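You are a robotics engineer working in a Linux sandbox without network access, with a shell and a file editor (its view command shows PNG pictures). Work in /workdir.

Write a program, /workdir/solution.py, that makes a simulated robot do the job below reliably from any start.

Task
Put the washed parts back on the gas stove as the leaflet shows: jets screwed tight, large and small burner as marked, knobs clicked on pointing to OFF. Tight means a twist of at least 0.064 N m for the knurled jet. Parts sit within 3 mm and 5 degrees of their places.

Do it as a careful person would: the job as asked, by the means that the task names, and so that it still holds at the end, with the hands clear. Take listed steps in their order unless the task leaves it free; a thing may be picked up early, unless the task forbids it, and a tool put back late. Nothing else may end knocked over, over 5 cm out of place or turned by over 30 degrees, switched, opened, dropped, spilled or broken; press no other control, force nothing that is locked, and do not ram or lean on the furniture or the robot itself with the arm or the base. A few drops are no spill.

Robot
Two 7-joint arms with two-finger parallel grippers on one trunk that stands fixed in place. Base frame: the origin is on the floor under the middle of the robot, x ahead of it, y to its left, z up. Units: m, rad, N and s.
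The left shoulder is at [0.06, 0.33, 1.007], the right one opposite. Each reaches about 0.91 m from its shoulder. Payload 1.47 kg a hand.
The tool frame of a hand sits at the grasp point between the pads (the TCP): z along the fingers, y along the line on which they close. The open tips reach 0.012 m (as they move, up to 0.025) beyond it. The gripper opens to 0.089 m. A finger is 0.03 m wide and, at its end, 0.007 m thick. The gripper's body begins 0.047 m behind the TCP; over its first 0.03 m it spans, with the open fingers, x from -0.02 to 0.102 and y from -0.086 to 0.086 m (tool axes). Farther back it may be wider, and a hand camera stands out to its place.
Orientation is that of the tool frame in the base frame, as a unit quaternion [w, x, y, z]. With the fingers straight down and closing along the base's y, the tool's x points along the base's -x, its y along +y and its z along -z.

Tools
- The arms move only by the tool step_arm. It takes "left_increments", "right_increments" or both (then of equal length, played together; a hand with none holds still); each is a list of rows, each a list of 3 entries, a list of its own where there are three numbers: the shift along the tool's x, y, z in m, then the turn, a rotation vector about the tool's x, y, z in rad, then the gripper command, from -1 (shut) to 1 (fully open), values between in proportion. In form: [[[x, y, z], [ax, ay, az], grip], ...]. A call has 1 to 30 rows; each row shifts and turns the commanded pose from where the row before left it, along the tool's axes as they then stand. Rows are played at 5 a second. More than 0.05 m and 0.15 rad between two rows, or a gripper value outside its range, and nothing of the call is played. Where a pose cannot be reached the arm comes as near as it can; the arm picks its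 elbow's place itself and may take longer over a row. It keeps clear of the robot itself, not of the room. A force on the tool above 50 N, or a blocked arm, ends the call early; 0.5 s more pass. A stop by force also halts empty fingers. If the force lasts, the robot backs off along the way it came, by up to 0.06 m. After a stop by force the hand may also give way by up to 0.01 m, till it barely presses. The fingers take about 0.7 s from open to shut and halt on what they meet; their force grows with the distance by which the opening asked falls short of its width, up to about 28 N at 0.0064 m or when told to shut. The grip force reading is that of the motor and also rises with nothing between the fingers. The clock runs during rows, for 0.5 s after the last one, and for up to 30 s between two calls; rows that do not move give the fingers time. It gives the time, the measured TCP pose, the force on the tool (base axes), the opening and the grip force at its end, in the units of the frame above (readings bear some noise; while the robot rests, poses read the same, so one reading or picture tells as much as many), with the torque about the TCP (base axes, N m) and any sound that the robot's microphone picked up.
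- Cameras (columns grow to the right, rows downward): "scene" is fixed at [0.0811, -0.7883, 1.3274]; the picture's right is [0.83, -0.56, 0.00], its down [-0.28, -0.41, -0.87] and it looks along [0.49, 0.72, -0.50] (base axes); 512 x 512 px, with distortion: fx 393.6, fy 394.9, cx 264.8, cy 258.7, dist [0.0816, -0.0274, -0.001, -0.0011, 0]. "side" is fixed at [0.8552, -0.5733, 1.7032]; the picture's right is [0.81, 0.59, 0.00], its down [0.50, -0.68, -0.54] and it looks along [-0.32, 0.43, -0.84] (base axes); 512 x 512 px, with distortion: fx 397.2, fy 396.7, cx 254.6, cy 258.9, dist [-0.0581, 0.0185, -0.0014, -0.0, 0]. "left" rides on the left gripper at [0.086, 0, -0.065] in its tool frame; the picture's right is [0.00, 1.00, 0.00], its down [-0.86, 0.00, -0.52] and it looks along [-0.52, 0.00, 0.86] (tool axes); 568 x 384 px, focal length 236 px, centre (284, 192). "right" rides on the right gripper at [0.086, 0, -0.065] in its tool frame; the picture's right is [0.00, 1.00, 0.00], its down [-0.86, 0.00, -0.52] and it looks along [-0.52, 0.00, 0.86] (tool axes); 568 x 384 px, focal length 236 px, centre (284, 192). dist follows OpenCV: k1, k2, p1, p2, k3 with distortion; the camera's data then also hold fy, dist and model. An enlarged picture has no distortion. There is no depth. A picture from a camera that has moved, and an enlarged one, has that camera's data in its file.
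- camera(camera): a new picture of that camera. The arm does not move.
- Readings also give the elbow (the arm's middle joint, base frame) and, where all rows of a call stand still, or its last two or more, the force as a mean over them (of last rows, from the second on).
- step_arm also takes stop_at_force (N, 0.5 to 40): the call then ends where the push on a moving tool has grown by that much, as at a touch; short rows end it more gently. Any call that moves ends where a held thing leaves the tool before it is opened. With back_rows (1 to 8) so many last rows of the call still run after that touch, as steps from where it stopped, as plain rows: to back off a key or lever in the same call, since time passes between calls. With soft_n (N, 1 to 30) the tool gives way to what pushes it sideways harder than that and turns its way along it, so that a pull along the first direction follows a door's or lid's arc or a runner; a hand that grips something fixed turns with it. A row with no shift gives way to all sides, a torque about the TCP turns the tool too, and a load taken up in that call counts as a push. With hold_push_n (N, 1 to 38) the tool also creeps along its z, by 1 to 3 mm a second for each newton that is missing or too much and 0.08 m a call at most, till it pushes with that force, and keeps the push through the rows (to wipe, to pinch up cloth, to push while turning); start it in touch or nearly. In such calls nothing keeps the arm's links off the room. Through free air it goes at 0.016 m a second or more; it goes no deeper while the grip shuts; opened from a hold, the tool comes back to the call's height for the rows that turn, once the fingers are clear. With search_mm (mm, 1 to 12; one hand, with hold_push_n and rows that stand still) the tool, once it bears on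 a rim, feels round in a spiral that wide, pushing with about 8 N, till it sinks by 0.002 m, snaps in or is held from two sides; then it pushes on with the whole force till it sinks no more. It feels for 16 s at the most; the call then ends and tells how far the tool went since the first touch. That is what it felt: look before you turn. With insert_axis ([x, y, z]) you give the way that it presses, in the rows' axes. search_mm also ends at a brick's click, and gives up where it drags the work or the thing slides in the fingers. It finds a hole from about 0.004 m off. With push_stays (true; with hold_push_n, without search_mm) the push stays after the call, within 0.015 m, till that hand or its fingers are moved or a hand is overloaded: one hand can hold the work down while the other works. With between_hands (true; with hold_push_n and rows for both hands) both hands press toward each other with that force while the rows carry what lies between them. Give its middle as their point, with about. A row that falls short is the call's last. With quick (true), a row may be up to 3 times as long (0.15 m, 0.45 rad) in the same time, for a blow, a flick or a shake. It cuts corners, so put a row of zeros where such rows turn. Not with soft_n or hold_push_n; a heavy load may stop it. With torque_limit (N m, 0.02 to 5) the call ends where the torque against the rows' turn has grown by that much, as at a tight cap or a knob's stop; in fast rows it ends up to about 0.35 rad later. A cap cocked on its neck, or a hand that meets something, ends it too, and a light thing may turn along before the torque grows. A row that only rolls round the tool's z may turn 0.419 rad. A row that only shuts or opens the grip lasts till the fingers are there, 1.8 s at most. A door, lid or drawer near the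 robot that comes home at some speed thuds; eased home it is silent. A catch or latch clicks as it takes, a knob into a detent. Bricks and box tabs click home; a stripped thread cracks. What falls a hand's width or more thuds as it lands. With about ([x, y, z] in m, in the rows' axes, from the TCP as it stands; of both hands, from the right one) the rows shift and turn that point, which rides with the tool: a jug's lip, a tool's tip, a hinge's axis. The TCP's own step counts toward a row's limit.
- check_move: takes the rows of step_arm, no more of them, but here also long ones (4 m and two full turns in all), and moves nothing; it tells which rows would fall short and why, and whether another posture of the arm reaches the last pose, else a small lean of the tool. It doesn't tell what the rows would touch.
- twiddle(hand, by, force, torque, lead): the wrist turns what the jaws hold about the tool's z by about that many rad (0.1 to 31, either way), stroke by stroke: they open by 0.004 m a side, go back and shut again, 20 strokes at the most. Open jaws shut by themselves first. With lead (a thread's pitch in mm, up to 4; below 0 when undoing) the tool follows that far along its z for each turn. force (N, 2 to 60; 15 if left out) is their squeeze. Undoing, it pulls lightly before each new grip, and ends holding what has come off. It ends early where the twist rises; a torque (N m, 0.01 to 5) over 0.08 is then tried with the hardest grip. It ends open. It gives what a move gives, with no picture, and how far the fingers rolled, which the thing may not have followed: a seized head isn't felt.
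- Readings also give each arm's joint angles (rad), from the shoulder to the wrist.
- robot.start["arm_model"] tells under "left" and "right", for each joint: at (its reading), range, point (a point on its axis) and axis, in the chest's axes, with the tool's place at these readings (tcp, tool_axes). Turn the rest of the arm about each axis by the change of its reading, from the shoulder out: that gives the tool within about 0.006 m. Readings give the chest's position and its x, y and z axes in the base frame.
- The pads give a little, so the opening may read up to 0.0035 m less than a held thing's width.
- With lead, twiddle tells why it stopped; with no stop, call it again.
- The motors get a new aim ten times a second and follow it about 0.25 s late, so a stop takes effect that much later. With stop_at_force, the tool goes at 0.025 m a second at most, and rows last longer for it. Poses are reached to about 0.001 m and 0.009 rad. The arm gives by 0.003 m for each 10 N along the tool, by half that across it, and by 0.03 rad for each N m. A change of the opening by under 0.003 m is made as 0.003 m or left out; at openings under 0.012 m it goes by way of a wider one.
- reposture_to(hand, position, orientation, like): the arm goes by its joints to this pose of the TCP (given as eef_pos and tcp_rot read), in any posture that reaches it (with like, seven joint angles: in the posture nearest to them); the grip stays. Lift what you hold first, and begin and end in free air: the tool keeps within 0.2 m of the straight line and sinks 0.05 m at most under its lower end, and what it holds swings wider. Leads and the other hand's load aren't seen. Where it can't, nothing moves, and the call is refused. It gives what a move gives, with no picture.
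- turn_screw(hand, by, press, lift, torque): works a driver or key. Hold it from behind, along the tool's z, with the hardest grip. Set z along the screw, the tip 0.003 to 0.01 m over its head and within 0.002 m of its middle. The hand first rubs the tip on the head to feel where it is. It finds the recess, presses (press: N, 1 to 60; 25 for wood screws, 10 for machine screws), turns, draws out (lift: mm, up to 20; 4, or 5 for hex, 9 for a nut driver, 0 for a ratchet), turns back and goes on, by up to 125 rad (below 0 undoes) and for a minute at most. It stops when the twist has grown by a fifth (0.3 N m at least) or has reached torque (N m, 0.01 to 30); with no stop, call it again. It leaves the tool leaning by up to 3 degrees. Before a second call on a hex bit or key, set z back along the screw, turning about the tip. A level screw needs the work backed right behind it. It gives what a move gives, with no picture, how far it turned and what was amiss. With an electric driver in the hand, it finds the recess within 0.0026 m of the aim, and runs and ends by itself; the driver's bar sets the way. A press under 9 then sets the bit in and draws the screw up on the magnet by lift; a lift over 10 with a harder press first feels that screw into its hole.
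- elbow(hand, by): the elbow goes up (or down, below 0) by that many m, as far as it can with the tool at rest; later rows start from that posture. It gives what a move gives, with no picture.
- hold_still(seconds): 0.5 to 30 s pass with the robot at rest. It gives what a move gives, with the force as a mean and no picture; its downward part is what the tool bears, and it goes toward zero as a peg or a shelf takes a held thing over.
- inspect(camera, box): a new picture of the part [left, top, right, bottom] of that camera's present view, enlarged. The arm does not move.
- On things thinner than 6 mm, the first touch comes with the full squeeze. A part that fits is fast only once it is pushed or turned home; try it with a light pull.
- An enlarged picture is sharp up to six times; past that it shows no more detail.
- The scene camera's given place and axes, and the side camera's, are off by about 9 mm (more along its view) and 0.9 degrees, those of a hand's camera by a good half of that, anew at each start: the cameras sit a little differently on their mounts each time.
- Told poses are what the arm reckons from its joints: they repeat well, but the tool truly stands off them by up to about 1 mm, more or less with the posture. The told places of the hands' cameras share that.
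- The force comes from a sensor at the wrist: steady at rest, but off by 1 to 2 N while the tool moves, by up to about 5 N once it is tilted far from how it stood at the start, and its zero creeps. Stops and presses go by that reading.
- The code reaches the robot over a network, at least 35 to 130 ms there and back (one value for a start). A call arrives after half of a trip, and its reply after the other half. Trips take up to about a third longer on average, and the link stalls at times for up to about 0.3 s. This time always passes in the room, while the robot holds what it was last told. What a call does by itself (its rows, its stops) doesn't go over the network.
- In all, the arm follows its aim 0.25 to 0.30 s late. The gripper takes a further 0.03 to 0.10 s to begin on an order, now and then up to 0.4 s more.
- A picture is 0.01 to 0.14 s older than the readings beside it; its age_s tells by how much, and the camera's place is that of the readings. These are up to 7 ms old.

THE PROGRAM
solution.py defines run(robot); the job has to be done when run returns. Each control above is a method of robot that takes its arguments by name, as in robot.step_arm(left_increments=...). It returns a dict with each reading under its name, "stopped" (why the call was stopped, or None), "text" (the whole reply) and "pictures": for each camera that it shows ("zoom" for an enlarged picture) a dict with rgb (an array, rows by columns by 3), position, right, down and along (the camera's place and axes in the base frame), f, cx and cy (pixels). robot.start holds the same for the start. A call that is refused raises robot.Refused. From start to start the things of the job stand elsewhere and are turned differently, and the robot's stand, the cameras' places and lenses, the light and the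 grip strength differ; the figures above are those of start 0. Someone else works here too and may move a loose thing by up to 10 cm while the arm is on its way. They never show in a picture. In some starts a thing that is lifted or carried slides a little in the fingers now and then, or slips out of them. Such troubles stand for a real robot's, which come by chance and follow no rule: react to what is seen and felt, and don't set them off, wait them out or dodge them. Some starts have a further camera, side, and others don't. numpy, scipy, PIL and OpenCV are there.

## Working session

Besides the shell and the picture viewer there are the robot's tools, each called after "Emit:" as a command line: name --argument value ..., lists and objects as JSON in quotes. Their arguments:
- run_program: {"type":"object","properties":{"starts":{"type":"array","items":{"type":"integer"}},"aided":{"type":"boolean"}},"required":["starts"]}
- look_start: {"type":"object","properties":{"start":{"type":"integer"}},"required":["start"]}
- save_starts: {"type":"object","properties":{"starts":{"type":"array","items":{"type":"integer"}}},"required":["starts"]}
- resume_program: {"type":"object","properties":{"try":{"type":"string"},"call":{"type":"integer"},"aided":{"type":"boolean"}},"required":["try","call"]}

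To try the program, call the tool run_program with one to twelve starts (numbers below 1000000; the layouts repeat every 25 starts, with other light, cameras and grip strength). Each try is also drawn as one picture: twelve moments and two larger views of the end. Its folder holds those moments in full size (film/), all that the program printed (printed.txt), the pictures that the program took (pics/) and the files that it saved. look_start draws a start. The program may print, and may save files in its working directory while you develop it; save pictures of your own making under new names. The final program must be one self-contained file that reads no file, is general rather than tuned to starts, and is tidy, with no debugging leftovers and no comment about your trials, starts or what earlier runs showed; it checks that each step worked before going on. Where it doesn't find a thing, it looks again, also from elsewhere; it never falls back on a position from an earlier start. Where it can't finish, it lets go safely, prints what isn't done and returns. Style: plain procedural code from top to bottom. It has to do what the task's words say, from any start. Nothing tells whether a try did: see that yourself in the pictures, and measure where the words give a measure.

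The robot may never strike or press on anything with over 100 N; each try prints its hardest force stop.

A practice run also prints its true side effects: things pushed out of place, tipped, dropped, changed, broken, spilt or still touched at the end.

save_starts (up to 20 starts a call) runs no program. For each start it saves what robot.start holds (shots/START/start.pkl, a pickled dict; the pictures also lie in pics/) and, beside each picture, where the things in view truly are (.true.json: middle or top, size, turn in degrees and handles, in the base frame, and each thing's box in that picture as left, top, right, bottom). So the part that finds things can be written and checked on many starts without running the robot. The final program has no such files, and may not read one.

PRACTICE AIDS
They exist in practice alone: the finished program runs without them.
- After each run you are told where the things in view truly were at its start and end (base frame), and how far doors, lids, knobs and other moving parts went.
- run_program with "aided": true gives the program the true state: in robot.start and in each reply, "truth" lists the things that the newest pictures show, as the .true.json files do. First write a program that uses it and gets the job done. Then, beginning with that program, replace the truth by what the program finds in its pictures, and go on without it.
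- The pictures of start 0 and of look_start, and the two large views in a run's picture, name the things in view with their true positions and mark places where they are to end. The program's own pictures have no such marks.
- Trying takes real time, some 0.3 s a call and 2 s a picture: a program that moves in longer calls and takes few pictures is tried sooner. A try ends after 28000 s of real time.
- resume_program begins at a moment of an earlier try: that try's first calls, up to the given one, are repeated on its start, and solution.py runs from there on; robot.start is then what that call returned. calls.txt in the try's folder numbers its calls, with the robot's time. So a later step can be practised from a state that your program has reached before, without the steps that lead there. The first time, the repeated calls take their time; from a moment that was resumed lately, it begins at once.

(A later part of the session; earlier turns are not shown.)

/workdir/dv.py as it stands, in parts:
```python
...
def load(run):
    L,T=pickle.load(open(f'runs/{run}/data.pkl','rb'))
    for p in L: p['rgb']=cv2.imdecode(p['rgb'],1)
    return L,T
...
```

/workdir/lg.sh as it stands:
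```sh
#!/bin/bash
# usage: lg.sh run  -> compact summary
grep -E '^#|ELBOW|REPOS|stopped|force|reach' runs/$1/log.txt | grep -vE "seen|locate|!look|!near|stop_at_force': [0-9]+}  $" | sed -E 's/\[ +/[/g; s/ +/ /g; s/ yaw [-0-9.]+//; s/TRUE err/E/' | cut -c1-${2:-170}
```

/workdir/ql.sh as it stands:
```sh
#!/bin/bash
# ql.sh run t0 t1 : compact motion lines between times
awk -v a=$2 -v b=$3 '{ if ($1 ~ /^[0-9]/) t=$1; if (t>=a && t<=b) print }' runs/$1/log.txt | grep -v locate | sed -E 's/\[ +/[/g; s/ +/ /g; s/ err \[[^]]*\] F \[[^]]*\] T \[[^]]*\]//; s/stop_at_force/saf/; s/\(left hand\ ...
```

```bash
cd /workdir && ./lg.sh 026_start20 200 | grep -vE "twist|!hold|!mate|!hover|!down" | head -90
```

```text
 6.7 r n0 at [0.3642 -0.1422 1.1028] h-180 t-0 err [0. 0. 0.] F [0.2 0. -0.1] T [-0.01 0.04 0. ] w 88.8 q [43 -23 -9 117 -3 86 -145] e-0.02 est 0.443 [0 86 148] REPOSTURE 
# r stove 0 [0.7493 -0.1074 0.808 ] 0.6085 0.6098 [0.7961 0.7194]
 28.5 r n0 at [0.5869 -0.0791 1.0004] h-39 t35 err [0. 0. 0.] F [0.8 -0.8 0.1] T [0.11 0.13 0.01] w 88.8 q [43 14 -7 101 -37 61 92] e0.00 est 0.497 [-39 61 -92] REPOSTURE 
# r mount [-0.2768 0.1732 5.8752] [-0.3083 -0.2445 0.0134] [0.6217 -0.0618 0.8162 0.6221 -0.1541 0.8161] [0.02 0.04 0.06 0.09 0.12 0.14 0.04 0.12 0.11 0.13 0.03 0.08 0.06 0.03]
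 61.1 l n0 at [0.5939 -0.075 1.0003] h-123 t0 err [0. 0. 0.] F [0. -0.2 -0.3] T [0.01 0. 0. ] w 88.8 q [36 48 2 40 -1 91 -85] e0.00 est 0.641 [0 91 -86] REPOSTURE 
 72.1 l n0 at [0.58 -0.1254 1.0003] h22 t35 err [0. 0. 0.] F [0.5 0.3 -0.6] T [0. -0.01 -0.08] w 88.8 q [73 40 -34 70 -13 63 74] e-0.05 est 0.595 [36 68 84] REPOSTURE 
 78.6 l n0 at [0.5843 -0.0873 1.0006] h47 t0 err [0. 0. 0.] F [-0.2 -0.1 0. ] T [0. -0.03 0. ] w 88.8 q [39 48 -1 41 0 91 85] e-0.00 est 0.641 [0 91 86] REPOSTURE 
# l mount [1.2051 2.4054 4.8627] [-0.3012 0.0964 0.1518] [0.6219 -0.0643 0.816 0.6222 -0.1563 0.8158] [0.09 0.13 0.02 0.11 0.11 0.09 0.05 0.04 0.23 0.31 0.13 0.14 0.05 0.17]
# l labels 0.057088587 -0.14987686
 97.0 l n0 at [0.4569 0.25 1.0179] h-0 t31 err [0. 0. 0.] F [0.7 0.1 -0.3] T [-0.02 0.05 -0.07] w 88.8 q [17 -35 -3 151 -15 34 24] e0.00 est 0.284 [13 34 19] REPOSTURE 
 128.4 r n0 at [0.4206 -0.4507 1.0601] h-0 t-0 err [0. 0. 0.] F [0.3 -0.3 -0.5] T [0.04 0.04 0. ] w 88.8 q [-17 -19 -1 121 0 78 -18] e-0.00 est 0.427 [0 78 18] REPOSTURE 
 134.6 r n0 at [0.4588 -0.2297 1.0178] h0 t31 err [0. 0. 0.] F [0.8 -0.3 0.2] T [0.05 0.1 0.04] w 88.8 q [19 -33 -1 151 -17 34 29] e0.00 est 0.288 [-16 34 -24] REPOSTURE 
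# r plan cost 0.1 gap 8 pick h0 t9 end h30 t10 -> jet[[0.7476 -0.0169 0.8193] l0.0 y0 s-1.00] 2.816 2
# r plan cost 0.2 gap 8 pick h-0 t10 end h30 t10 -> jet[[0.7476 -0.0169 0.8193] l0.0 y0 s-1.00] 3.2126 2
 188.8 r n7 at [0.7396 -0.0228 0.8535] h30 t10 err [0.2 -0.4 3.7] F [0.7 0. 0.5] T [0. 0.03 0.01] w 14.7 q [15 61 21 48 -19 64 1] e-0.03 est 0.632 [1 62 6] {'stop_at_force': 5} stopped in row 4 (right
# r !placed jet[[0.7477 -0.017 0.8202] l0.0 y-0 s0.49] [-0.3218 0.0506 0.8922] 0.4904 True ov86
# r strokes 60 1.277 [-0.0025 0. 0.0334] 30.0 0.5853 -0.001
 309.5 r n15 at [0.7471 -0.0174 0.8527] h-30 t30 err [2.1 -1. -0.6] F [2.2 0.8 0.1] T [0.08 0.02 -0.1 ] w 14.7 q [42 58 -21 58 -11 52 69] e0.03 est 0.618 [-32 55 -77] {'torque_limit': 0.075} stopped i
 320.4 r n15 at [0.7482 -0.0192 0.8538] h84 t30 err [3.2 -2.8 0.5] F [-0.2 1.7 1.3] T [-0.18 0.05 -0.06] w 14.7 q [-1 65 40 52 -9 58 -64] e-0.05 est 0.629 [32 61 79] {'torque_limit': 0.075} stopped in
 334.6 r n15 at [0.7475 -0.0196 0.8533] h60 t30 err [2.5 -3.2 -0. ] F [-1.3 2.2 1.9] T [-0.04 0.16 -0.05] w 14.7 q [0 54 32 73 -7 36 -40] e-0.06 est 0.589 [31 39 59] {'torque_limit': 0.075} stopped in
# r tight True [0 0 0 0 0 0 0 0 0 1 1]
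# r plan cost 0.4 gap 8 pick h-0 t9 end h15 t10 -> jet[[0.7483 -0.2003 0.8193] l0.0 y0 s-1.00] 2.6461 2
 353.6 r n0 at [0.7338 -0.0252 0.9998] h84 t30 err [0. 0. 0.] F [0. 0.9 1.1] T [-0.17 -0.01 0.01] w 88.3 q [7 54 24 40 8 74 -66] e-0.02 est 0.641 [29 77 72] REPOSTURE 
# r plan cost 0.5 gap 8 pick h-0 t10 end h15 t10 -> jet[[0.7483 -0.2003 0.8193] l0.0 y0 s-1.00] 3.073 2
 397.6 r n7 at [0.7453 -0.2026 0.8555] h15 t10 err [0.3 0.1 3.5] F [-0.2 0.5 0.1] T [-0.08 0.01 0. ] w 14.7 q [8 44 4 74 -3 52 -3] e-0.01 est 0.585 [1 52 5] {'stop_at_force': 5} stopped in row 3 (righ
# r !placed jet[[0.7482 -0.201 0.8198] l0.0 y0 s0.52] [-0.1084 -0.1332 0.5018] 0.517 True ov93
# r strokes 60 0.7717 [0. 0. 0.0317] 0.0 0.4347 -0.0006
 513.1 r n15 at [0.7491 -0.2025 0.8512] h-36 t0 err [1.3 -1.1 0. ] F [-0.3 -0.4 0.3] T [0. -0.05 -0.1 ] w 14.7 q [13 57 -5 51 5 72 45] e0.01 est 0.630 [0 72 -46] {'torque_limit': 0.075} stopped in row
 522.4 r n15 at [0.7488 -0.2014 0.8514] h69 t-0 err [1. -0. 0.2] F [-0.6 0. -0.1] T [0. 0.04 -0.11] w 14.7 q [6 58 11 49 -10 74 -55] e-0.01 est 0.633 [0 74 59] {'torque_limit': 0.075} stopped in row 2
 534.2 r n15 at [0.7486 -0.2012 0.8513] h70 t0 err [0.8 0.2 0.1] F [-0.2 0.2 -0.1] T [-0.02 -0.04 -0.1 ] w 14.7 q [5 57 12 50 -10 74 -56] e-0.01 est 0.631 [0 73 60] {'torque_limit': 0.075} stopped in 
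# r tight True [0 0 0 0 0 0 0 0 0 1 1]
# r plan cost 0.1 gap 8 pick h90 t0 end h90 t0 -> dish[[0.7476 -0.0169 0.808 ] l0.0 y0 s-1.00] 1.9244 2
# r plan cost 0.1 gap 8 pick h90 t0 end h90 t0 -> dish[[0.7476 -0.0169 0.808 ] l0.0 y0 s-1.00] 1.9249 2
 576.1 r n21 at [0.5194 0.1785 0.8895] h90 t-0 err [-208. 242.8 -0.8] F [0. -0.2 0.1] T [0.02 0. 0. ] w 0.0 q [39 52 18 54 -14 76 -36] e-0.02 est 0.624 [0 75 42] stopped in row 8 (right hand): the hel
# r TROUBLE the right arm was stopped on its way
 589.0 r n0 at [0.5087 0.1664 0.9999] h90 t-0 err [0. 0. 0.] F [0. -0.1 0.2] T [0.01 0.01 0. ] w 88.8 q [47 49 2 40 -1 92 -42] e-0.00 est 0.641 [0 91 42] REPOSTURE 
 598.8 r n0 at [0.4592 -0.4697 1.0179] h-0 t31 err [0. 0. 0.] F [0.6 -0.4 0.4] T [0.06 0.1 0.04] w 88.8 q [-23 -30 0 148 21 35 -37] e-0.01 est 0.301 [22 35 34] REPOSTURE 
 624.9 l n0 at [0.42 0.4501 1.0601] h-0 t-0 err [0. 0. 0.] F [-0.2 0.4 0.1] T [-0.04 -0.02 0. ] w 88.8 q [-17 -19 -1 121 0 78 -18] e0.00 est 0.426 [0 78 -18] REPOSTURE 
 634.3 l n0 at [0.4576 0.0101 1.0179] h-0 t31 err [0. 0. 0.] F [0.3 0.4 -0.1] T [-0.06 0.03 -0.12] w 88.8 q [46 -8 0 126 -32 44 66] e0.00 est 0.399 [32 44 64] REPOSTURE 
# r plan cost 0.1 gap 8 pick h90 t0 end h90 t0 -> dish[[0.7476 -0.0169 0.808 ] l0.0 y0 s-1.00] 2.0983 2
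 653.7 r n0 at [0.4197 -0.4499 1.0593] h0 t-0 err [0. 0. 0.] F [-0.2 -0.3 -0.3] T [0.03 0. -0.02] w 88.8 q [-18 -19 0 121 0 78 -18] e-0.00 est 0.426 [0 78 18] REPOSTURE 
# r plan cost 0.1 gap 8 pick h90 t0 end h90 t0 -> dish[[0.7476 -0.0169 0.808 ] l0.0 y0 s-1.00] 1.8999 2
 682.4 r n22 at [0.5097 0.1818 0.8892] h90 t0 err [-218. 245.7 0.1] F [0.1 -0.1 -0.1] T [0. 0.02 -0.01] w 0.0 q [39 50 19 57 -15 74 -35] e-0.03 est 0.618 [0 73 41] stopped in row 6 (right hand): the h
# r TROUBLE the right arm was stopped on its way
 695.2 r n0 at [0.503 0.1739 0.9997] h90 t0 err [0. 0. 0.] F [-0.5 -0.3 0. ] T [0.03 -0.07 0. ] w 88.3 q [48 49 2 40 -1 91 -41] e-0.00 est 0.641 [0 91 41] REPOSTURE 
 704.9 r n0 at [0.4591 -0.4701 1.018 ] h-0 t31 err [0. 0. 0.] F [0.4 -0.6 0.5] T [0.08 0.1 0.05] w 88.3 q [-24 -30 1 148 21 35 -37] e-0.01 est 0.302 [21 35 34] REPOSTURE 
 729.0 l n0 at [0.4201 0.4494 1.0597] h0 t0 err [0. 0. 0.] F [-0.2 0.6 0.1] T [-0.09 -0.03 -0.01] w 88.8 q [-17 -19 -1 121 0 78 -18] e0.00 est 0.426 [0 78 -18] REPOSTURE 
 738.2 l n0 at [0.4572 0.0106 1.0187] h0 t31 err [0. 0. 0.] F [0.5 0.5 -0.2] T [-0.06 0.04 -0.11] w 88.8 q [45 -8 1 126 -32 44 66] e0.00 est 0.397 [32 44 64] REPOSTURE 
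# r plan cost 0.0 gap 8 pick h75 t0 end h90 t0 -> dish[[0.7476 -0.0169 0.808 ] l0.0 y0 s-1.00] 5.0356 2
 757.4 r n0 at [0.4205 -0.45 1.0598] h-0 t0 err [0. 0. 0.] F [-0.2 -0.2 -0.1] T [0.02 -0.04 0. ] w 88.3 q [-17 -19 -1 121 0 78 -18] e-0.00 est 0.426 [0 78 18] REPOSTURE 
# r plan cost 0.0 gap 8 pick h75 t0 end h90 t0 -> dish[[0.7476 -0.0169 0.808 ] l0.0 y0 s-1.00] 4.8353 2
 802.4 r n7 at [0.6819 -0.0012 0.8391] h75 t-0 err [-0.1 0.1 3.5] F [-0.5 -0.5 1. ] T [-0.03 0.02 -0.02] w 4.4 q [17 51 21 67 -28 59 -32] e-0.04 est 0.600 [-9 56 41] {'stop_at_force': 5} stopped in ro
# r !placed dish[[0.7477 -0.0171 0.8085] l0.0 y0 s0.56] [0.7882 -0.4432 0.4533] 0.5555 True ov176
# r plan cost 0.0 gap 8 pick h15 t0 end h45 t0 -> dish[[0.7483 -0.2003 0.808 ] l0.0 y0 s-1.00] 1.3951 2
 815.5 r n0 at [0.7094 -0.0446 1.0001] h75 t0 err [0. 0. 0.] F [0. -1.2 -0.1] T [0.15 -0.02 0.02] w 88.8 q [28 50 -4 40 -3 82 -50] e0.00 est 0.641 [-7 82 49] REPOSTURE 
# r plan cost 0.0 gap 8 pick h15 t-0 end h45 t0 -> dish[[0.7483 -0.2003 0.808 ] l0.0 y0 s-1.00] 1.3949 2
 855.3 r n7 at [0.7144 -0.1422 0.838 ] h30 t0 err [0.5 0.4 3.1] F [0.1 -0.5 0.8] T [0.03 0.09 -0.01] w 4.4 q [26 49 -11 68 -2 61 -11] e0.02 est 0.599 [-11 62 6] {'stop_at_force': 5} stopped in row 7 (
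# r !placed dish[[0.7478 -0.2007 0.8085] l0.0 y0 s0.58] [0.0946 -0.0164 0.4778] 0.5798 True ov183
# r plan cost 0.3 gap 8 pick h-15 t21 end h30 t20 -> large base[[0.7476 -0.0169 0.811 ] l0.0 y0 s-1.00] 1.5386 2
# r plan cost 0.3 gap 8 pick h-15 t20 end h30 t20 -> large base[[0.7476 -0.0169 0.811 ] l0.0 y0 s-1.00] 1.5737 2
# r !placed large base[[0.7469 -0.0168 0.8119] l0.0 y0 s0.60] [-0.2313 0.1034 0.8283] 0.6009 True ov190
# l plan cost 0.7 gap 8 pick h-75 t40 end h-45 t40 -> small base[[0.7483 -0.2003 0.811 ] l0.0 y0 s-1.00] 2.9368 2
 929.5 l n0 at [0.42 0.4501 1.0606] h-0 t-0 err [0. 0. 0.] F [-0.4 0.3 0. ] T [-0.04 -0.06 -0.01] w 88.8 q [-17 -19 -1 121 0 78 -18] e0.00 est 0.428 [0 79 -19] REPOSTURE 
# l plan cost 0.7 gap 8 pick h-75 t40 end h-45 t40 -> small base[[0.7483 -0.2003 0.811 ] l0.0 y0 s-1.00] 2.7405 2
# l !placed small base[[0.7473 -0.2004 0.8109] l0.0 y0 s0.64] [0.1184 0.1856 -0.0993] 0.6406 True ov197
# l plan cost 0.4 gap 8 pick h-61 t24 end h-30 t24 -> large ring[[0.7469 -0.0168 0.841 ] l0.0 y0 s-1.00] 3.4709 2
# l plan cost 0.4 gap 8 pick h45 t24 end h-30 t24 -> large ring[[0.7469 -0.0168 0.841 ] l0.0 y0 s-1.00] 3.4672 2
 1022.6 l n0 at [0.6898 0.3226 0.8356] h45 t24 err [0.4 1.4 -0.1] F [0.2 0.4 -0.7] T [-0.01 0.01 -0.08] w 55.9 q [22 32 -19 104 -17 31 65] e-0.03 est 0.492 [33 35 74] ELBOW left hand out of reach, app
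# l !placed large ring[[0.7468 -0.0159 0.8406] l0.0 y0 s0.44] [-0.2471 1.0225 -0.4727] 0.4383 True ov204
# r plan cost 0.2 gap 8 pick h-15 t0 end h15 t0 -> small ring[[0.7473 -0.2004 0.841 ] l0.0 y0 s-1.00] 2.4031 2
 1053.2 r n0 at [0.4207 -0.45 1.0605] h0 t0 err [0. 0. 0.] F [-0.4 -0.3 0.4] T [0.02 -0.08 0. ] w 88.3 q [-18 -19 0 121 0 78 -18] e-0.00 est 0.428 [0 78 19] REPOSTURE 
# r plan cost 0.2 gap 8 pick h-15 t0 end h15 t0 -> small ring[[0.7473 -0.2004 0.841 ] l0.0 y0 s-1.00] 2.2224 2
 1092.5 r n7 at [0.7443 -0.2031 0.8669] h15 t0 err [0.3 0. 3. ] F [-0.6 -0.1 0.7] T [0.02 -0.11 0. ] w 43.9 q [8 55 6 51 -6 74 -2] e-0.01 est 0.629 [0 74 5] {'stop_at_force': 5} stopped in row 7 (righ
# r !placed small ring[[0.749 -0.2007 0.8419] l0.0 y0 s0.56] [0.4047 -0.1491 0.88 ] 0.5567 True ov211
# r plan cost 0.4 gap 8 pick h-75 t17 end h30 t17 -> large cap[[0.7468 -0.0159 0.8463] l0.0 y0 s-1.00] 2.2723 2
# r plan cost 0.3 gap 8 pick h-75 t17 end h30 t17 -> large cap[[0.7468 -0.0159 0.8463] l0.0 y0 s-1.00] 2.2247 2
 1145.6 r n7 at [0.7507 -0.0147 0.8732] h30 t17 err [0.6 0.5 2.3] F [-0.3 0. 1.5] T [0. -0.08 -0.01] w 58.0 q [18 54 12 57 -10 53 -1] e-0.02 est 0.620 [2 52 7] {'stop_at_force': 5} stopped in row 7 (r
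# r !placed large cap[[0.7471 -0.0154 0.8462] l0.0 y0 s0.47] [0.3001 0.137 -0.0964] 0.4696 True ov218
# r plan cost 0.4 gap 8 pick h60 t32 end h30 t24 -> small cap[[0.749 -0.2007 0.8463] l0.0 y0 s-1.00] 2.2416 2
# r plan cost 0.5 gap 8 pick h31 t35 end h45 t30 -> small cap[[0.749 -0.2007 0.8463] l0.0 y0 s-1.00] 2.497 2
# r TROUBLE there is no room to take the small cap
 1191.8 r n0 at [0.4587 -0.4704 1.0173] h0 t31 err [0. 0. 0.] F [0.4 -0.7 1. ] T [0.09 0.1 0.05] w 88.3 q [-23 -30 0 147 21 35 -37] e-0.01 est 0.302 [22 35 34] REPOSTURE 
 1224.7 l n0 at [0.4579 0.0103 1.0181] h-0 t31 err [0. 0. 0.] F [0. 0.9 -0.1] T [-0.11 -0.01 -0.13] w 88.8 q [46 -8 0 126 -32 44 65] e0.00 est 0.398 [32 44 64] REPOSTURE 
# r plan cost 0.5 gap 8 pick h75 t34 end h45 t30 -> small cap[[0.749 -0.2007 0.8463] l0.0 y0 s-1.00] 2.674 2
 1243.5 r n0 at [0.4194 -0.4497 1.0596] h0 t0 err [0. 0. 0.] F [-0.1 -0.4 0.7] T [0.05 -0.04 0. ] w 88.3 q [-18 -20 0 121 0 78 -18] e-0.00 est 0.426 [0 78 19] REPOSTURE 
# r plan cost 0.5 gap 8 pick h30 t35 end h45 t30 -> small cap[[0.749 -0.2007 0.8463] l0.0 y0 s-1.00] 2.4929 2
# r TROUBLE there is no room to take the small cap
# r STOPPED the small cap could not be put in its place
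```

```bash
cd /workdir && grep -E "placed|TROUBLE|STOPPED" runs/026_start24/log.txt | sed -E 's/\[ +/[/g; s/ +/ /g' | cut -c1-200; cat runs/026_start24/printed.txt
```

```text
# r !placed jet[[0.7477 0.0808 0.8194] l0.0 y0 s0.39] [-0.449 -0.4467 0.1716] 0.3941 True ov82
# r !placed jet[[0.7477 -0.1026 0.8185] l0.0 y0 s0.46] [-0.2695 -0.1037 -0.6769] 0.4644 True ov89
# l !placed dish[[0.7481 0.0812 0.8082] l0.0 y0 s0.51] [0.6998 0.0584 0.345 ] 0.5091 True ov96
# r !placed dish[[0.7474 -0.1034 0.8077] l0.0 y-0 s0.60] [0.2067 -0.7038 -0.2387] 0.6012 True ov103
# r !placed large base[[0.7477 0.0808 0.8097] l0.0 y0 s0.70] [0.5355 -0.0355 -1.1463] 0.7028 True ov110
# l !placed small base[[0.7466 -0.1019 0.8107] l0.0 y0 s0.55] [-0.2883 0.996 -0.2106] 0.5468 True ov117
# l !placed large ring[[0.7492 0.0808 0.8409] l0.0 y0 s0.42] [0.9818 -0.0898 0.0071] 0.4173 True ov124
# r !placed small ring[[0.7468 -0.1018 0.8399] l0.0 y0 s0.65] [0.2797 0.0387 -0.9864] 0.6543 True ov131
# r !placed large cap[[0.7489 0.0802 0.8442] l0.0 y0 s0.54] [0.0628 -0.2758 -1.9856] 0.5402 True ov139
# l !placed small cap[[0.7477 -0.1016 0.8459] l0.0 y0 s0.54] [0.7895 -0.1818 -0.3012] 0.5369 True ov146
# l !placed support[[0.7484 0.0819 0.8069] l0.0 y45 s0.56] [0.2766 0.2481 0.0386] 0.5588 True ov153
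# r !placed support[[0.7481 -0.1031 0.8057] l0.0 y45 s0.55] [0.8198 0.2088 -1.2125] 0.5508 True ov160
# r !placed knob[[0.6213 0.0354 0.8096] l0.0 y0 s0.65] [-0.2247 0.1329 -1.3121] 0.6467 True ov167
# r !placed knob[[0.6212 -0.0566 0.81 ] l0.0 y0 s0.65] [-0.013 0.0122 -0.9206] 0.6503 True ov174
# r !placed small cap[[0.7468 -0.1017 0.844 ] l5.5 y0 s0.60] [-0.09 -0.2731 -2.2123] 0.6014 False ov176
# r !placed support[[0.7484 -0.1029 0.8057] l0.0 y45 s0.55] [1.1311 0.3702 -1.1512] 0.5484 True ov178
# r !placed knob[[0.621 -0.0569 0.8093] l0.0 y0 s0.72] [-0.1907 -0.2744 -1.6201] 0.7167 True ov180
# l !placed knob[[0.6214 0.0356 0.8105] l0.0 y0 s0.65] [-0.121 0.2764 -0.4354] 0.6499 True ov182
# l !placed large cap[[0.7489 0.0807 0.8451] l2.4 y0 s0.44] [0.0656 0.1648 -1.1338] 0.4367 True ov184
# l !placed support[[0.7485 0.0821 0.8069] l0.0 y45 s0.54] [0.3808 0.427 0.0397] 0.5416 True ov186
# l TROUBLE no way was found to take hold of the small cap
# l TROUBLE no way was found to take hold of the small cap
# l TROUBLE no way was found to take hold of the small cap
# l TROUBLE no way was found to take hold of the small cap
# l STOPPED the small cap could not be put in its place
Trying again: no way was found to take hold of the small cap
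Trying again: no way was found to take hold of the small cap
Trying again: no way was found to take hold of the small cap
Trying again: no way was found to take hold of the small cap
Stopped: the small cap could not be put in its place
Not done: small cap on the right
```

```bash
cd /workdir && ls runs/026_start24 | grep -v -E "^ov_|^view_" ; grep -n -B6 "ov176" runs/026_start24/log.txt | sed -E 's/\[ +/[/g; s/ +/ /g' | cut -c1-250; grep -E "locate" runs/026_start24/log.txt | tail -7| sed -E 's/\[ +/[/g; s/ +/ /g' | cut -c1-250
```

```text
calls.txt
film
film.png
log.txt
pics
printed.txt
solution.py
851-# locate knob[[0.6212 -0.0566 0.81 ] l0.2 y0 s0.65] knob[[0.6212 -0.0566 0.81 ] l0.0 y0 s0.65]
852-# r !placed knob[[0.6212 -0.0566 0.81 ] l0.0 y0 s0.65] [-0.013 0.0122 -0.9206] 0.6503 True ov174
853- 1347.6 r n12 at [0.7248 -0.1091 0.9032] h18 t10 err [-0.5 -0.4 -0.4] F [0. 0.4 0.3] T [-0.09 0.01 -0.02] w 88.8 q [15 42 6 70 -5 58 3] e-0.01 est 0.596 [0 58 0] 
854- 1349.9 r n8 at [0.6906 -0.1206 0.9347] h18 t10 err [-0.1 -0.4 -0.8] F [0.5 0.2 -0.1] T [-0.05 0.07 0. ] w 88.8 q [14 32 6 81 -4 57 3] e-0.01 est 0.569 [0 57 0] 
855-# locate small cap[[0.7468 -0.1017 0.844 ] l5.6 y-0 s0.60] small cap[[0.7475 -0.1016 0.8444] l0.0 y0 s0.54]
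856-# locate small cap[[0.7468 -0.1017 0.844 ] l5.5 y0 s0.60] small cap[[0.7475 -0.1016 0.8444] l0.0 y0 s0.54]
857:# r !placed small cap[[0.7468 -0.1017 0.844 ] l5.5 y0 s0.60] [-0.09 -0.2731 -2.2123] 0.6014 False ov176
# locate small cap[[0.7468 -0.1017 0.844 ] l5.6 y-0 s0.60] small cap[[0.7475 -0.1016 0.8444] l0.0 y0 s0.54]
# locate small cap[[0.7468 -0.1017 0.844 ] l5.5 y0 s0.60] small cap[[0.7475 -0.1016 0.8444] l0.0 y0 s0.54]
# locate support[[0.7485 -0.1029 0.8058] l0.1 y45 s0.55] support[[0.7484 -0.1029 0.8057] l0.0 y45 s0.55]
# locate knob[[0.621 -0.0569 0.8093] l0.1 y0 s0.72] knob[[0.621 -0.0569 0.8093] l0.0 y0 s0.72]
# locate knob[[0.6215 0.0357 0.8104] l0.4 y1 s0.66] knob[[0.6214 0.0356 0.8105] l0.0 y0 s0.65]
# locate large cap[[0.7489 0.0807 0.8451] l2.4 y0 s0.44] large cap[[0.7496 0.0801 0.8469] l0.0 y0 s0.37]
# locate support[[0.7485 0.0821 0.8069] l0.1 y45 s0.54] support[[0.7485 0.0821 0.8069] l0.0 y45 s0.54]
```

View /workdir/runs/026_start24/ov_176.jpg

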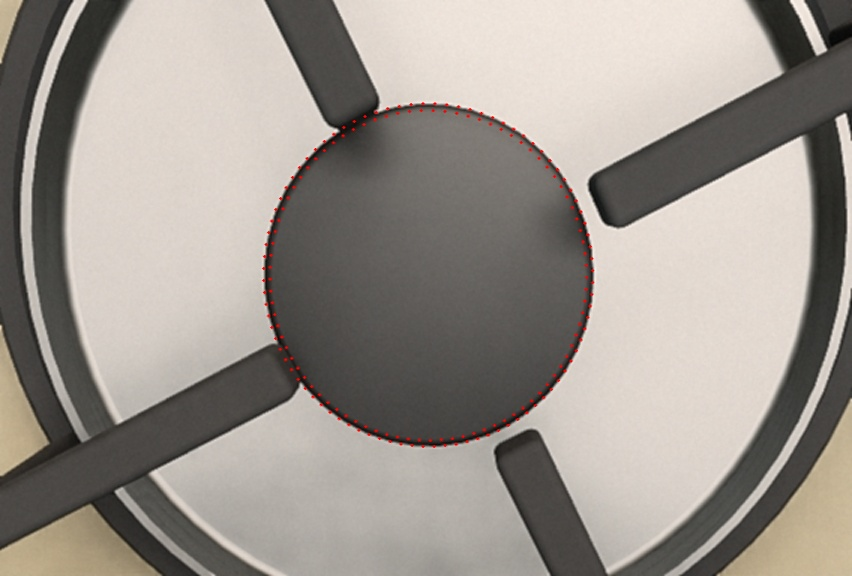

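```bash
cd /workdir && ./ql.sh 026_start20 1155 1180 220; echo; grep -E "locate small cap" runs/026_start20/log.txt | sed -E 's/\[ +/[/g; s/ +/ /g' | cut -c1-250; echo; grep -nE "small cap" runs/026_start21/log.txt | sed -E 's/\[ +/[/g; s/ +/ /g' | cut -c1-200
```

```text
 1155.0 r n9 at [0.6874 -0.0496 0.9352] h30 t17 w 88.3 q [13 33 14 83 -8 49 -2] e-0.02 est 0.563 [2 48 8] 
# r !placed large cap[[0.7471 -0.0154 0.8462] l0.0 y0 s0.47] [0.3001 0.137 -0.0964] 0.4696 True ov218
# r plan cost 0.4 gap 8 pick h60 t32 end h30 t24 -> small cap[[0.749 -0.2007 0.8463] l0.0 y0 s-1.00] 2.2416 2
 1160.0 r n19 at [0.5055 0.2656 0.8439] h60 t31 w 88.3 q [38 46 18 86 -19 20 3] e-0.04 est 0.552 [12 19 16] 
 1162.0 r n7 at [0.5064 0.2662 0.8125] h60 t31 w 88.3 q [39 50 17 85 -19 17 3] e-0.04 est 0.553 [14 16 18] {'saf': 6} 
 1163.4 r n4 at [0.5061 0.2663 0.8126] h60 t31 w 88.3 q [39 50 17 85 -19 17 3] e-0.04 est 0.553 [14 16 18] 
# r !look small cap[[0.5475 0.3404 0.7503] l5.8 y0 s0.63] ov219
# r plan cost 0.5 gap 8 pick h31 t35 end h45 t30 -> small cap[[0.749 -0.2007 0.8463] l0.0 y0 s-1.00] 2.497 2
 1167.1 r n13 at [0.5444 0.3368 0.8464] h31 t35 w 88.3 q [58 64 -4 51 -17 33 39] e-0.00 est 0.628 [-23 34 -41] 
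 1170.5 r n13 at [0.5445 0.3378 0.7824] h31 t35 w 88.3 q [58 71 -5 48 -18 29 41] e-0.00 est 0.632 [-26 30 -44] {'saf': 6} 
 1171.9 r n4 at [0.5445 0.3379 0.7827] h31 t35 w 88.3 q [58 71 -5 48 -18 29 41] e-0.00 est 0.632 [-26 30 -44] 
# r !near small cap[[0.5467 0.3393 0.7501] l1.9 y0 s0.57] ov220
# r !hover small cap[[0.5469 0.3395 0.7507] l0.0 y0 s0.55] ov220
# r TROUBLE there is no room to take the small cap
 1173.8 r n4 at [0.5445 0.3379 0.7827] h31 t35 w 88.3 q [58 71 -5 48 -18 29 41] e-0.00 est 0.632 [-26 30 -44] 
 1175.2 r n4 at [0.5446 0.3377 0.7985] h31 t35 w 88.3 q [58 69 -5 49 -18 30 41] e-0.00 est 0.630 [-25 30 -43] 
 1177.2 r n7 at [0.5446 0.3376 0.7981] h31 t35 w 88.3 q [58 69 -5 49 -18 30 41] e-0.00 est 0.630 [-25 30 -43] 
 1179.3 r n7 at [0.5446 0.3376 0.7981] h31 t35 w 88.3 q [58 69 -5 49 -18 30 41] e-0.00 est 0.630 [-25 30 -43] 

# locate small cap[[0.5474 0.3404 0.7503] l5.8 y0 s0.63] small cap[[0.5469 0.3397 0.7504] l0.0 y0 s0.55]
# locate small cap[[0.5469 0.3396 0.7507] l1.5 y0 s0.57] small cap[[0.5469 0.3395 0.7507] l0.0 y0 s0.55]
# locate small cap[[0.5477 0.3406 0.7497] l5.7 y-0 s0.60] small cap[[0.5472 0.3398 0.7503] l0.0 y0 s0.54]
# locate small cap[[0.5472 0.3396 0.7505] l1.4 y-0 s0.56] small cap[[0.5471 0.3396 0.7506] l0.0 y-0 s0.54]

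42:# l seen small cap[[0.5378 0.3316 0.7524] l8.0 y0 s0.65]
618:# r plan cost 0.3 gap 8 pick h76 t32 end h30 t24 -> small cap[[0.749 -0.2021 0.8467] l0.0 y-0 s-1.00] 2.1687 2
622:# r !look small cap[[0.5379 0.3313 0.7476] l6.3 y-0 s0.59] ov144
623:# locate small cap[[0.5379 0.3312 0.7477] l6.2 y-0 s0.59] small cap[[0.5376 0.3301 0.7482] l0.0 y-0 s0.51]
624:# r plan cost 0.3 gap 8 pick h60 t30 end h30 t24 -> small cap[[0.749 -0.2021 0.8467] l0.0 y-0 s-1.00] 2.1149 2
628:# r !near small cap[[0.5361 0.3302 0.7473] l6.8 y-0 s0.43] ov145
629:# locate small cap[[0.5371 0.3303 0.7486] l3.5 y0 s0.41] small cap[[0.5376 0.3306 0.7471] l0.0 y0 s0.37]
630:# r !hover small cap[[0.5369 0.3295 0.7514] l3.5 y0 s0.41] ov145
631:# r TROUBLE there is no room to take the small cap
655:# l seen small cap[[0.5166 0.0323 0.7561] l32.3 y0 s0.26]
664:# l seen small cap[[0.7159 0.2082 0.7465] l13.9 y0 s0.11]
666:# l seen small cap[[0.538 0.3313 0.7523] l7.9 y-0 s0.65]
667:# r plan cost 0.3 gap 8 pick h75 t32 end h30 t24 -> small cap[[0.749 -0.2021 0.8467] l0.0 y-0 s-1.00] 2.3637 2
674:# r !look small cap[[0.5379 0.3311 0.7475] l6.7 y-0 s0.60] ov172
675:# locate small cap[[0.5379 0.331 0.7475] l6.5 y-0 s0.60] small cap[[0.5376 0.3303 0.7471] l0.0 y-0 s0.50]
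676:# r plan cost 0.3 gap 8 pick h60 t30 end h30 t24 -> small cap[[0.749 -0.2021 0.8467] l0.0 y-0 s-1.00] 2.1186 2
680:# r !near small cap[[0.5362 0.3303 0.7475] l6.7 y0 s0.45] ov173
681:# locate small cap[[0.537 0.3302 0.7481] l3.7 y0 s0.42] small cap[[0.5376 0.3302 0.7472] l0.0 y0 s0.36]
682:# r !hover small cap[[0.5368 0.3293 0.7514] l3.7 y0 s0.42] ov173
683:# r TROUBLE there is no room to take the small cap
693:# r seen small cap[[0.7528 -0.451 0.7505] l7.3 y-0 s0.12]
702:# r seen small cap[[0.5321 -0.041 0.7466] l12.8 y-1 s0.07]
707:# l seen small cap[[0.516 0.032 0.7581] l32.5 y0 s0.25]
716:# l seen small cap[[0.5381 0.3313 0.7524] l8.0 y0 s0.66]
717:# r plan cost 0.3 gap 8 pick h76 t32 end h30 t24 -> small cap[[0.749 -0.2021 0.8467] l0.0 y-0 s-1.00] 5.3684 2
724:# r !look small cap[[0.5381 0.3312 0.7479] l6.3 y-0 s0.59] ov198
725:# locate small cap[[0.5381 0.3312 0.748 ] l6.2 y-0 s0.59] small cap[[0.5378 0.3304 0.7477] l0.0 y-0 s0.49]
726:# r plan cost 0.3 gap 8 pick h60 t30 end h30 t24 -> small cap[[0.749 -0.2021 0.8467] l0.0 y-0 s-1.00] 5.1149 2
730:# r !near small cap[[0.5363 0.3302 0.7475] l6.7 y-0 s0.43] ov199
731:# locate small cap[[0.5373 0.3309 0.7487] l6.1 y0 s0.41] small cap[[0.5378 0.3305 0.7476] l0.0 y0 s0.37]
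732:# r !hover small cap[[0.5371 0.33 0.752 ] l6.1 y0 s0.41] ov199
740:# r locate small cap[[0.5393 0.3299 0.8086] l6.8 y60 s0.42] small cap[[0.5387 0.3296 0.8075] l6.0 y60 s0.40]
741:# r !hold small cap[[0.5387 0.3296 0.8075] l6.0 y60 s0.40] moved [-0.4849 0.8268 3.1847] [-0.1307 0.0733 -0.0581] ov200
745:# r locate small cap[[0.7494 -0.2017 0.8655] l1.1 y30 s0.41] small cap[[0.749 -0.2018 0.8649] l0.3 y30 s0.40]
746:# r !hold small cap[[0.749 -0.2018 0.8649] l0.3 y30 s0.40] moved [0.744 -0.3744 -0.0197] [-0.1583 0.0813 -0.0704] ov202
750:# r !down small cap[[0.7504 -0.201 0.8472] l0.4 y30 s-1.00] [1.0511 1.1802 0.4745] True
756:# locate small cap[[0.7493 -0.2011 0.8444] l1.4 y-0 s0.47] small cap[[0.7494 -0.2012 0.8445] l0.0 y-0 s0.47]
757:# r !placed small cap[[0.7494 -0.2012 0.8445] l0.0 y-0 s0.47] [0.1051 1.0958 -2.2891] 0.475 True ov204
947:# locate small cap[[0.749 -0.2012 0.8441] l0.7 y-0 s0.50] small cap[[0.7489 -0.2012 0.844 ] l0.0 y-0 s0.49]
948:# r !placed small cap[[0.7489 -0.2012 0.844 ] l0.0 y-0 s0.49] [-0.3678 1.095 -2.7622] 0.4945 True ov234
```

```bash
cd /workdir && ./ql.sh 026_start20 556 590 260 | cut -c1-260; grep -E "^ *(576|682)\." runs/026_start20/log.txt | sed -E 's/\[ +/[/g; s/ +/ /g' | cut -c100-500
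```

```text
 557.5 r n11 at [0.5158 0.1804 0.84 ] h90 t0 w 88.8 q [39 53 18 61 -15 68 -35] e-0.03 est 0.612 [0 67 42] 
 560.5 r n12 at [0.5171 0.1804 0.7804] h90 t0 w 88.8 q [39 57 17 63 -16 62 -34] e-0.03 est 0.609 [0 61 42] {'saf': 6} 
 561.9 r n4 at [0.517 0.1806 0.7809] h90 t0 w 88.8 q [39 57 17 63 -16 62 -34] e-0.03 est 0.609 [0 60 42] 
# r !near dish[[0.583 0.1812 0.7504] l0.5 y-0 s0.52] ov95
# r !hover dish[[0.5832 0.1812 0.7507] l0.0 y0 s0.60] ov95
 564.6 r n8 at [0.5171 0.1808 0.7999] h90 t0 w 20.5 q [39 56 17 62 -16 64 -35] e-0.03 est 0.610 [0 62 42] 
 566.2 r n5 at [0.5168 0.1808 0.7872] h90 t-0 w 20.5 q [39 57 17 62 -16 63 -35] e-0.03 est 0.611 [0 62 42] {'saf': 4} 
 568.2 r n7 at [0.517 0.1811 0.7803] h90 t-0 w 20.5 q [39 58 17 62 -16 63 -35] e-0.03 est 0.611 [0 61 42] {'saf': 4} 
 569.4 r n2 at [0.5171 0.1807 0.7815] h90 t-0 w 5.3 q [39 58 17 62 -16 63 -35] e-0.03 est 0.610 [0 61 42] 
 572.4 r n12 at [0.5168 0.1806 0.8385] h90 t-0 w 4.4 q [39 54 18 59 -15 69 -35] e-0.03 est 0.616 [0 68 42] {'saf': 8} 
 573.8 r n4 at [0.517 0.1805 0.8383] h90 t-0 w 4.4 q [39 54 18 59 -15 69 -35] e-0.03 est 0.616 [0 68 42] 
# r !hold dish[[0.5781 0.1818 0.7963] l10.6 y90 s0.60] moved [0.9626 -3.4689 10.9971] [10.3073 0.3975 -0.0111] ov96
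 576.1 r n21 at [0.5194 0.1785 0.8895] h90 t-0 w 0.0 q [39 52 18 54 -14 76 -36] e-0.02 est 0.624 [0 75 42] stopped in row 8 : the held thing left the tool; the commanded pose is now the 
# r TROUBLE the right arm was stopped on its way
 577.5 r n4 at [0.5193 0.1786 0.8895] h90 t-0 w 0.0 q [39 52 18 54 -14 76 -36] e-0.02 est 0.624 [0 75 42] 
 578.7 r n2 at [0.5193 0.1786 0.8895] h90 t-0 w 9.9 q [39 52 18 54 -14 76 -36] e-0.02 est 0.624 [0 75 42] 
 580.1 r n4 at [0.5192 0.1783 0.905 ] h90 t0 w 9.9 q [39 52 18 52 -14 78 -36] e-0.02 est 0.627 [0 77 42] 
 582.1 r n7 at [0.5193 0.1781 0.9045] h90 t-0 w 9.9 q [39 52 18 52 -14 78 -36] e-0.02 est 0.627 [0 77 42] 
 584.7 r n7 at [0.5193 0.1781 0.9045] h90 t-0 w 88.8 q [39 52 18 52 -14 78 -36] e-0.02 est 0.627 [0 77 42] 
 586.9 r n8 at [0.5087 0.1672 0.9979] h90 t-0 w 88.8 q [41 49 18 40 -13 92 -38] e-0.01 est 0.641 [0 91 42] 
 587.7 r n1 at [0.5085 0.1673 0.9996] h90 t-0 w 88.8 q [41 50 18 39 -13 92 -38] e-0.01 est 0.642 [0 92 42] 
 589.0 r n0 at [0.5087 0.1664 0.9999] h90 t-0 w 88.8 q [47 49 2 40 -1 92 -42] e-0.00 est 0.641 [0 91 42] REPOSTURE 
 ] w 0.0 q [39 52 18 54 -14 76 -36] e-0.02 est 0.624 [0 75 42] stopped in row 8 (right hand): the held thing left the tool; the commanded pose is now the 
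.01] w 0.0 q [39 50 19 57 -15 74 -35] e-0.03 est 0.618 [0 73 41] stopped in row 6 (right hand): the held thing left the tool; the commanded pose is now the 
```

Emit:
save_starts --starts '[18,19,20,21,22,23,24]'

```text
shots/18: start.pkl, pics/000_scene.true.json, pics/000_right.true.json, pics/000_left.true.json, pics/000_side.true.json
shots/19: start.pkl, pics/000_scene.true.json, pics/000_right.true.json, pics/000_left.true.json, pics/000_side.true.json
shots/20: start.pkl, pics/000_scene.true.json, pics/000_right.true.json, pics/000_left.true.json, pics/000_side.true.json
shots/21: start.pkl, pics/000_scene.true.json, pics/000_right.true.json, pics/000_left.true.json, pics/000_side.true.json
shots/22: start.pkl, pics/000_scene.true.json, pics/000_right.true.json, pics/000_left.true.json, pics/000_side.true.json
shots/23: start.pkl, pics/000_scene.true.json, pics/000_right.true.json, pics/000_left.true.json, pics/000_side.true.json
shots/24: start.pkl, pics/000_scene.true.json, pics/000_right.true.json, pics/000_left.true.json, pics/000_side.true.json
```

```bash
cd /workdir && grep -hE "!hold dish" runs/02[0-6]*/log.txt | sed -E 's/\[ +/[/g; s/ +/ /g' | awk '{print $0}' | grep -oE " l[0-9.]+ " | sort | uniq -c | sort -k2.2 -n | tr '\n' ';'; echo; grep -HE "!hold dish|left the tool" runs/026*/log.txt runs/021*/log.txt | sed -E 's/\[ +/[/g; s/ +/ /g; s/runs.//; s/.log.txt//; s/ n[0-9]+ at.*left the tool.*/ LEFT THE TOOL/' | cut -c1-160 | grep -vE " l0\.[0-9] "
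```

```text
      1  l1.3 ;      1  l10.2 ;      1  l10.5 ;      1  l9.1 ;      1  l9.5 ;      1  l9.7 ;      2  l0.1 ;      2  l0.2 ;      2  l0.9 ;      2  l1.1 ;      2  l10.3 ;      2  l9.4 ;      3  l0.6 ;      3  l0.8 ;      3  l10.6 ;      4  l10.1 ;      4  l9.6 ;      5  l10.4 ;      5  l9.8 ;      6  l0.4 ;      6  l9.9 ;      7  l10.0 ;     10  l0.3 ;     11  l0.5 ;
026_start18:# r !hold dish[[0.4813 0.2319 0.7967] l10.0 y75 s0.56] moved [0.985 -2.5929 10.7301] [9.9234 -0.5256 0.0519] ov98
026_start18:# r !hold dish[[0.4468 -0.3591 0.798 ] l9.5 y14 s0.50] moved [-1.5012 2.725 9.8906] [-9.466 -0.6148 -0.0504] ov105
026_start18: 944.2 r LEFT THE TOOL
026_start19:# r !hold dish[[0.4883 0.1768 0.7959] l9.1 y45 s0.50] moved [-0.7424 3.08 10.7633] [-9.1247 -0.014 -0.0072] ov103
026_start19:# r !hold dish[[0.4864 -0.4035 0.7966] l9.8 y-0 s0.55] moved [0.5311 2.3615 10.1822] [-9.4389 -0.2626 -0.0221] ov110
026_start20:# r !hold dish[[0.5781 0.1818 0.7963] l10.6 y90 s0.60] moved [0.9626 -3.4689 10.9971] [10.3073 0.3975 -0.0111] ov96
026_start20: 576.1 r LEFT THE TOOL
026_start20:# r !hold dish[[0.571 0.1819 0.7973] l10.3 y90 s0.60] moved [0.897 -3.5465 10.871 ] [10.1695 0.1931 0.0187] ov135
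026_start20: 682.4 r LEFT THE TOOL
026_start20:# r !hold dish[[0.5331 0.1831 0.7972] l10.4 y75 s0.62] moved [1.3605 -3.6022 10.2304] [10.3187 -0.056 0.0294] ov172
026_start20:# r !hold dish[[0.5828 -0.3956 0.7968] l10.1 y15 s0.53] moved [-0.8882 -3.0246 10.5336] [9.8548 -0.3362 0.0275] ov179
026_start21:# r !hold dish[[0.5823 0.178 0.7959] l10.0 y90 s0.57] moved [-0.1195 -1.5235 10.7991] [9.744 -0.4967 0.0375] ov93
026_start21:# r !hold dish[[0.5826 -0.3971 0.7955] l9.9 y15 s0.48] moved [-1.5318 -2.5122 11.8507] [9.8103 -0.2617 0.0299] ov100
026_start22:# l !hold dish[[0.5431 0.2777 0.7967] l10.0 y-15 s0.47] moved [-1.4705 2.1838 10.9158] [-9.9771 -0.3252 -0.0429] ov98
026_start22:# r !hold dish[[0.5348 -0.3047 0.7946] l10.4 y0 s0.42] moved [-0.3289 3.2441 11.9881] [-10.129 -0.5198 -0.0507] ov105
026_start23:# l !hold dish[[0.5352 0.2839 0.7959] l10.6 y0 s0.57] moved [-0.0571 -2.3741 11.76 ] [10.5521 -0.1079 0.0044] ov115
026_start23:# r !hold dish[[0.533 -0.3024 0.7986] l9.4 y0 s0.46] moved [-0.8652 1.6222 10.0636] [-9.4336 -0.3984 -0.0336] ov122
026_start24:# l !hold dish[[0.5825 0.2767 0.796 ] l9.8 y-15 s0.49] moved [-0.9317 2.4058 11.4082] [-9.8107 -0.3745 -0.0342] ov92
026_start24:# r !hold dish[[0.5906 -0.2991 0.7967] l9.9 y0 s0.55] moved [-0.8869 2.8094 10.6484] [-9.758 -0.3907 -0.0341] ov99
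026_start40:# l !hold dish[[0.5353 0.2833 0.7974] l9.9 y0 s0.57] moved [0.4562 -2.1089 9.5772] [9.7007 -0.2308 0.0181] ov98
026_start40:# r !hold dish[[0.5331 -0.3064 0.7965] l10.0 y0 s0.54] moved [-0.7082 3.6665 10.071 ] [-9.7833 -0.2624 -0.0276] ov105
021_start13: 393.0 r LEFT THE TOOL
021_start14:# r !hold dish[[0.4615 0.2277 0.7971] l10.3 y75 s0.58] moved [0.271 -2.4335 10.6219] [10.1571 -0.2647 0.0173] ov98
021_start14:# r !hold dish[[0.4647 -0.3586 0.797 ] l9.6 y15 s0.46] moved [0.1521 3.3886 10.5414] [-9.5842 -0.6764 -0.0644] ov105
021_start15:# l !hold dish[[0.5352 0.2837 0.7967] l10.4 y0 s0.58] moved [0.3407 -2.2059 10.611 ] [10.1555 -0.2148 0.0182] ov93
021_start15:# r !hold dish[[0.5349 -0.3022 0.7954] l10.0 y-0 s0.52] moved [0.2102 2.2568 11.0594] [-9.8903 -0.0719 -0.0105] ov100
021_start15: 817.6 l LEFT THE TOOL
021_start16:# r !hold dish[[0.5184 0.2451 0.7954] l10.4 y105 s0.59] moved [3.1455 -2.001 11.0265] [10.1332 -0.1901 0.0276] ov99
021_start16:# r !hold dish[[0.4835 -0.3513 0.7967] l9.8 y-0 s0.55] moved [-1.5785 1.3079 9.9868] [-9.4732 -0.5652 -0.0513] ov106
021_start16:# r !hold dish[[0.6484 -0.151 0.8512] l1.3 y1 s0.54] moved [-0.1273 0.1939 -0.8045] [0.3106 -1.5411 -0.0052] ov109
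021_start17:# l !hold dish[[0.538 0.2483 0.7966] l9.6 y-15 s0.48] moved [1.0553 2.4336 11.5177] [-9.4949 -0.3445 -0.0176] ov97
021_start17:# r !hold dish[[0.5278 -0.375 0.7973] l9.8 y2 s0.54] moved [-0.3407 -1.4881 10.3156] [9.6564 -0.8073 0.0655] ov104
```

```bash
cd /workdir && python - <<'E'
import json,glob
for s in range(25):
    T={}
    for f in glob.glob(f'shots/{s}/pics/*.true.json'):
        d=json.load(open(f)); d=d['things'] if isinstance(d,dict) else d
        for t in d: T[(t['name'],tuple(t['centre']))]=t
    out=[(t['name'],t['centre'],t.get('tilt')) for t in T.values() if t.get('tilt') and t['tilt']>1 and 'jet' not in t['name'] and 'leaf' not in t['name']]
    print(s,out)
E
grep -HE "LEFT|left the tool" runs/0[12]*/log.txt | sed -E 's/\[ +/[/g; s/ +/ /g' | cut -c1-90
```

```text
0 [('gas knob', [0.444, 0.031, 0.757], 25)]
1 [('pan support', [0.889, 0.258, 0.779], 5), ('gas knob', [0.492, -0.151, 0.757], 24)]
2 []
3 [('small burner cap', [0.495, 0.31, 0.752], 26), ('gas knob', [0.495, 0.074, 0.757], 27)]
4 [('large flame ring', [0.451, 0.394, 0.754], 19), ('small flame ring', [0.441, -0.481, 0.751], 17)]
5 []
6 [('gas knob', [0.406, -0.185, 0.758], 30)]
7 [('gas knob', [0.492, -0.01, 0.757], 23)]
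8 []
9 []
10 []
11 [('gas knob', [0.394, -0.143, 0.758], 30)]
12 [('small flame ring', [0.398, -0.485, 0.753], 22), ('gas knob', [0.397, 0.117, 0.758], 34)]
13 [('small flame ring', [0.497, -0.548, 0.752], 18), ('gas knob', [0.504, 0.02, 0.757], 22)]
14 []
15 [('gas knob', [0.446, 0.38, 0.758], 29), ('gas knob', [0.445, -0.184, 0.757], 27)]
16 []
17 []
18 []
19 [('small flame ring', [0.39, -0.56, 0.751], 16), ('pan support', [0.781, -0.439, 0.779], 6), ('gas knob', [0.398, -0.248, 0.758], 33)]
20 []
21 [('small flame ring', [0.499, -0.528, 0.753], 24)]
22 [('large burner cap', [0.449, -0.45, 0.755], 24), ('gas knob', [0.448, -0.15, 0.757], 26)]
23 [('large flame ring', [0.454, 0.442, 0.755], 21), ('gas knob', [0.447, 0.043, 0.758], 31)]
24 [('gas knob', [0.497, 0.141, 0.758], 31)]
runs/019_start1/log.txt: 338.4 l n18 at [0.7476 0.0211 0.8623] h18 t30 err [1.1 -6.1 10.9]
runs/019_start1/log.txt: 498.5 r n14 at [0.7386 0.0235 0.8615] h-18 t30 err [-6.2 -1.6 8.2
runs/019_start1/log.txt: 637.9 l n18 at [0.7457 0.0203 0.8624] h14 t30 err [-0.5 -7.2 10.9
runs/019_start1/log.txt: 806.5 r n14 at [0.7366 0.0247 0.8605] h-18 t30 err [-8.2 0. 7.8] 
runs/019_start1/log.txt: 953.8 l n2 at [0.7472 0.021 0.8621] h36 t30 err [2.4 -2.3 9.6] F 
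runs/019_start8/log.txt: 294.8 l n18 at [0.7432 0.0425 0.8592] h-83 t30 err [-4.8 6.3 7.4]
runs/019_start8/log.txt: 918.5 r n8 at [0.7137 -0.1595 0.8806] h15 t11 err [2.5 -0.2 8.7] 
runs/019_start8/log.txt: 1004.5 r n8 at [0.729 -0.1614 0.8746] h15 t10 err [1.1 0.5 4. ] F
runs/019_start8/log.txt: 1093.6 r n8 at [0.7271 -0.1609 0.8734] h15 t10 err [0.2 1.4 3. ] 
runs/020_start4/log.txt: 913.4 l n29 at [0.5548 0.2794 0.8784] h-42 t1 err [-188. 200.6 0.
runs/020_start6/log.txt: 538.0 r n21 at [0.4247 0.2394 0.889 ] h75 t0 err [-200.3 255.1 -0
runs/021_start13/log.txt: 393.0 r n11 at [0.7666 -0.0225 1.003 ] h69 t33 err [10.3 -2.7 3.
runs/021_start15/log.txt: 817.6 l n21 at [0.6696 0.4407 0.8752] h14 t0 err [34.6 341. 0.1]
runs/026_start18/log.txt: 944.2 r n27 at [0.4805 -0.4904 0.8714] h-14 t-0 err [-109.1 -488
runs/026_start20/log.txt: 576.1 r n21 at [0.5194 0.1785 0.8895] h90 t-0 err [-208. 242.8 -
runs/026_start20/log.txt: 682.4 r n22 at [0.5097 0.1818 0.8892] h90 t0 err [-218. 245.7 0.
```

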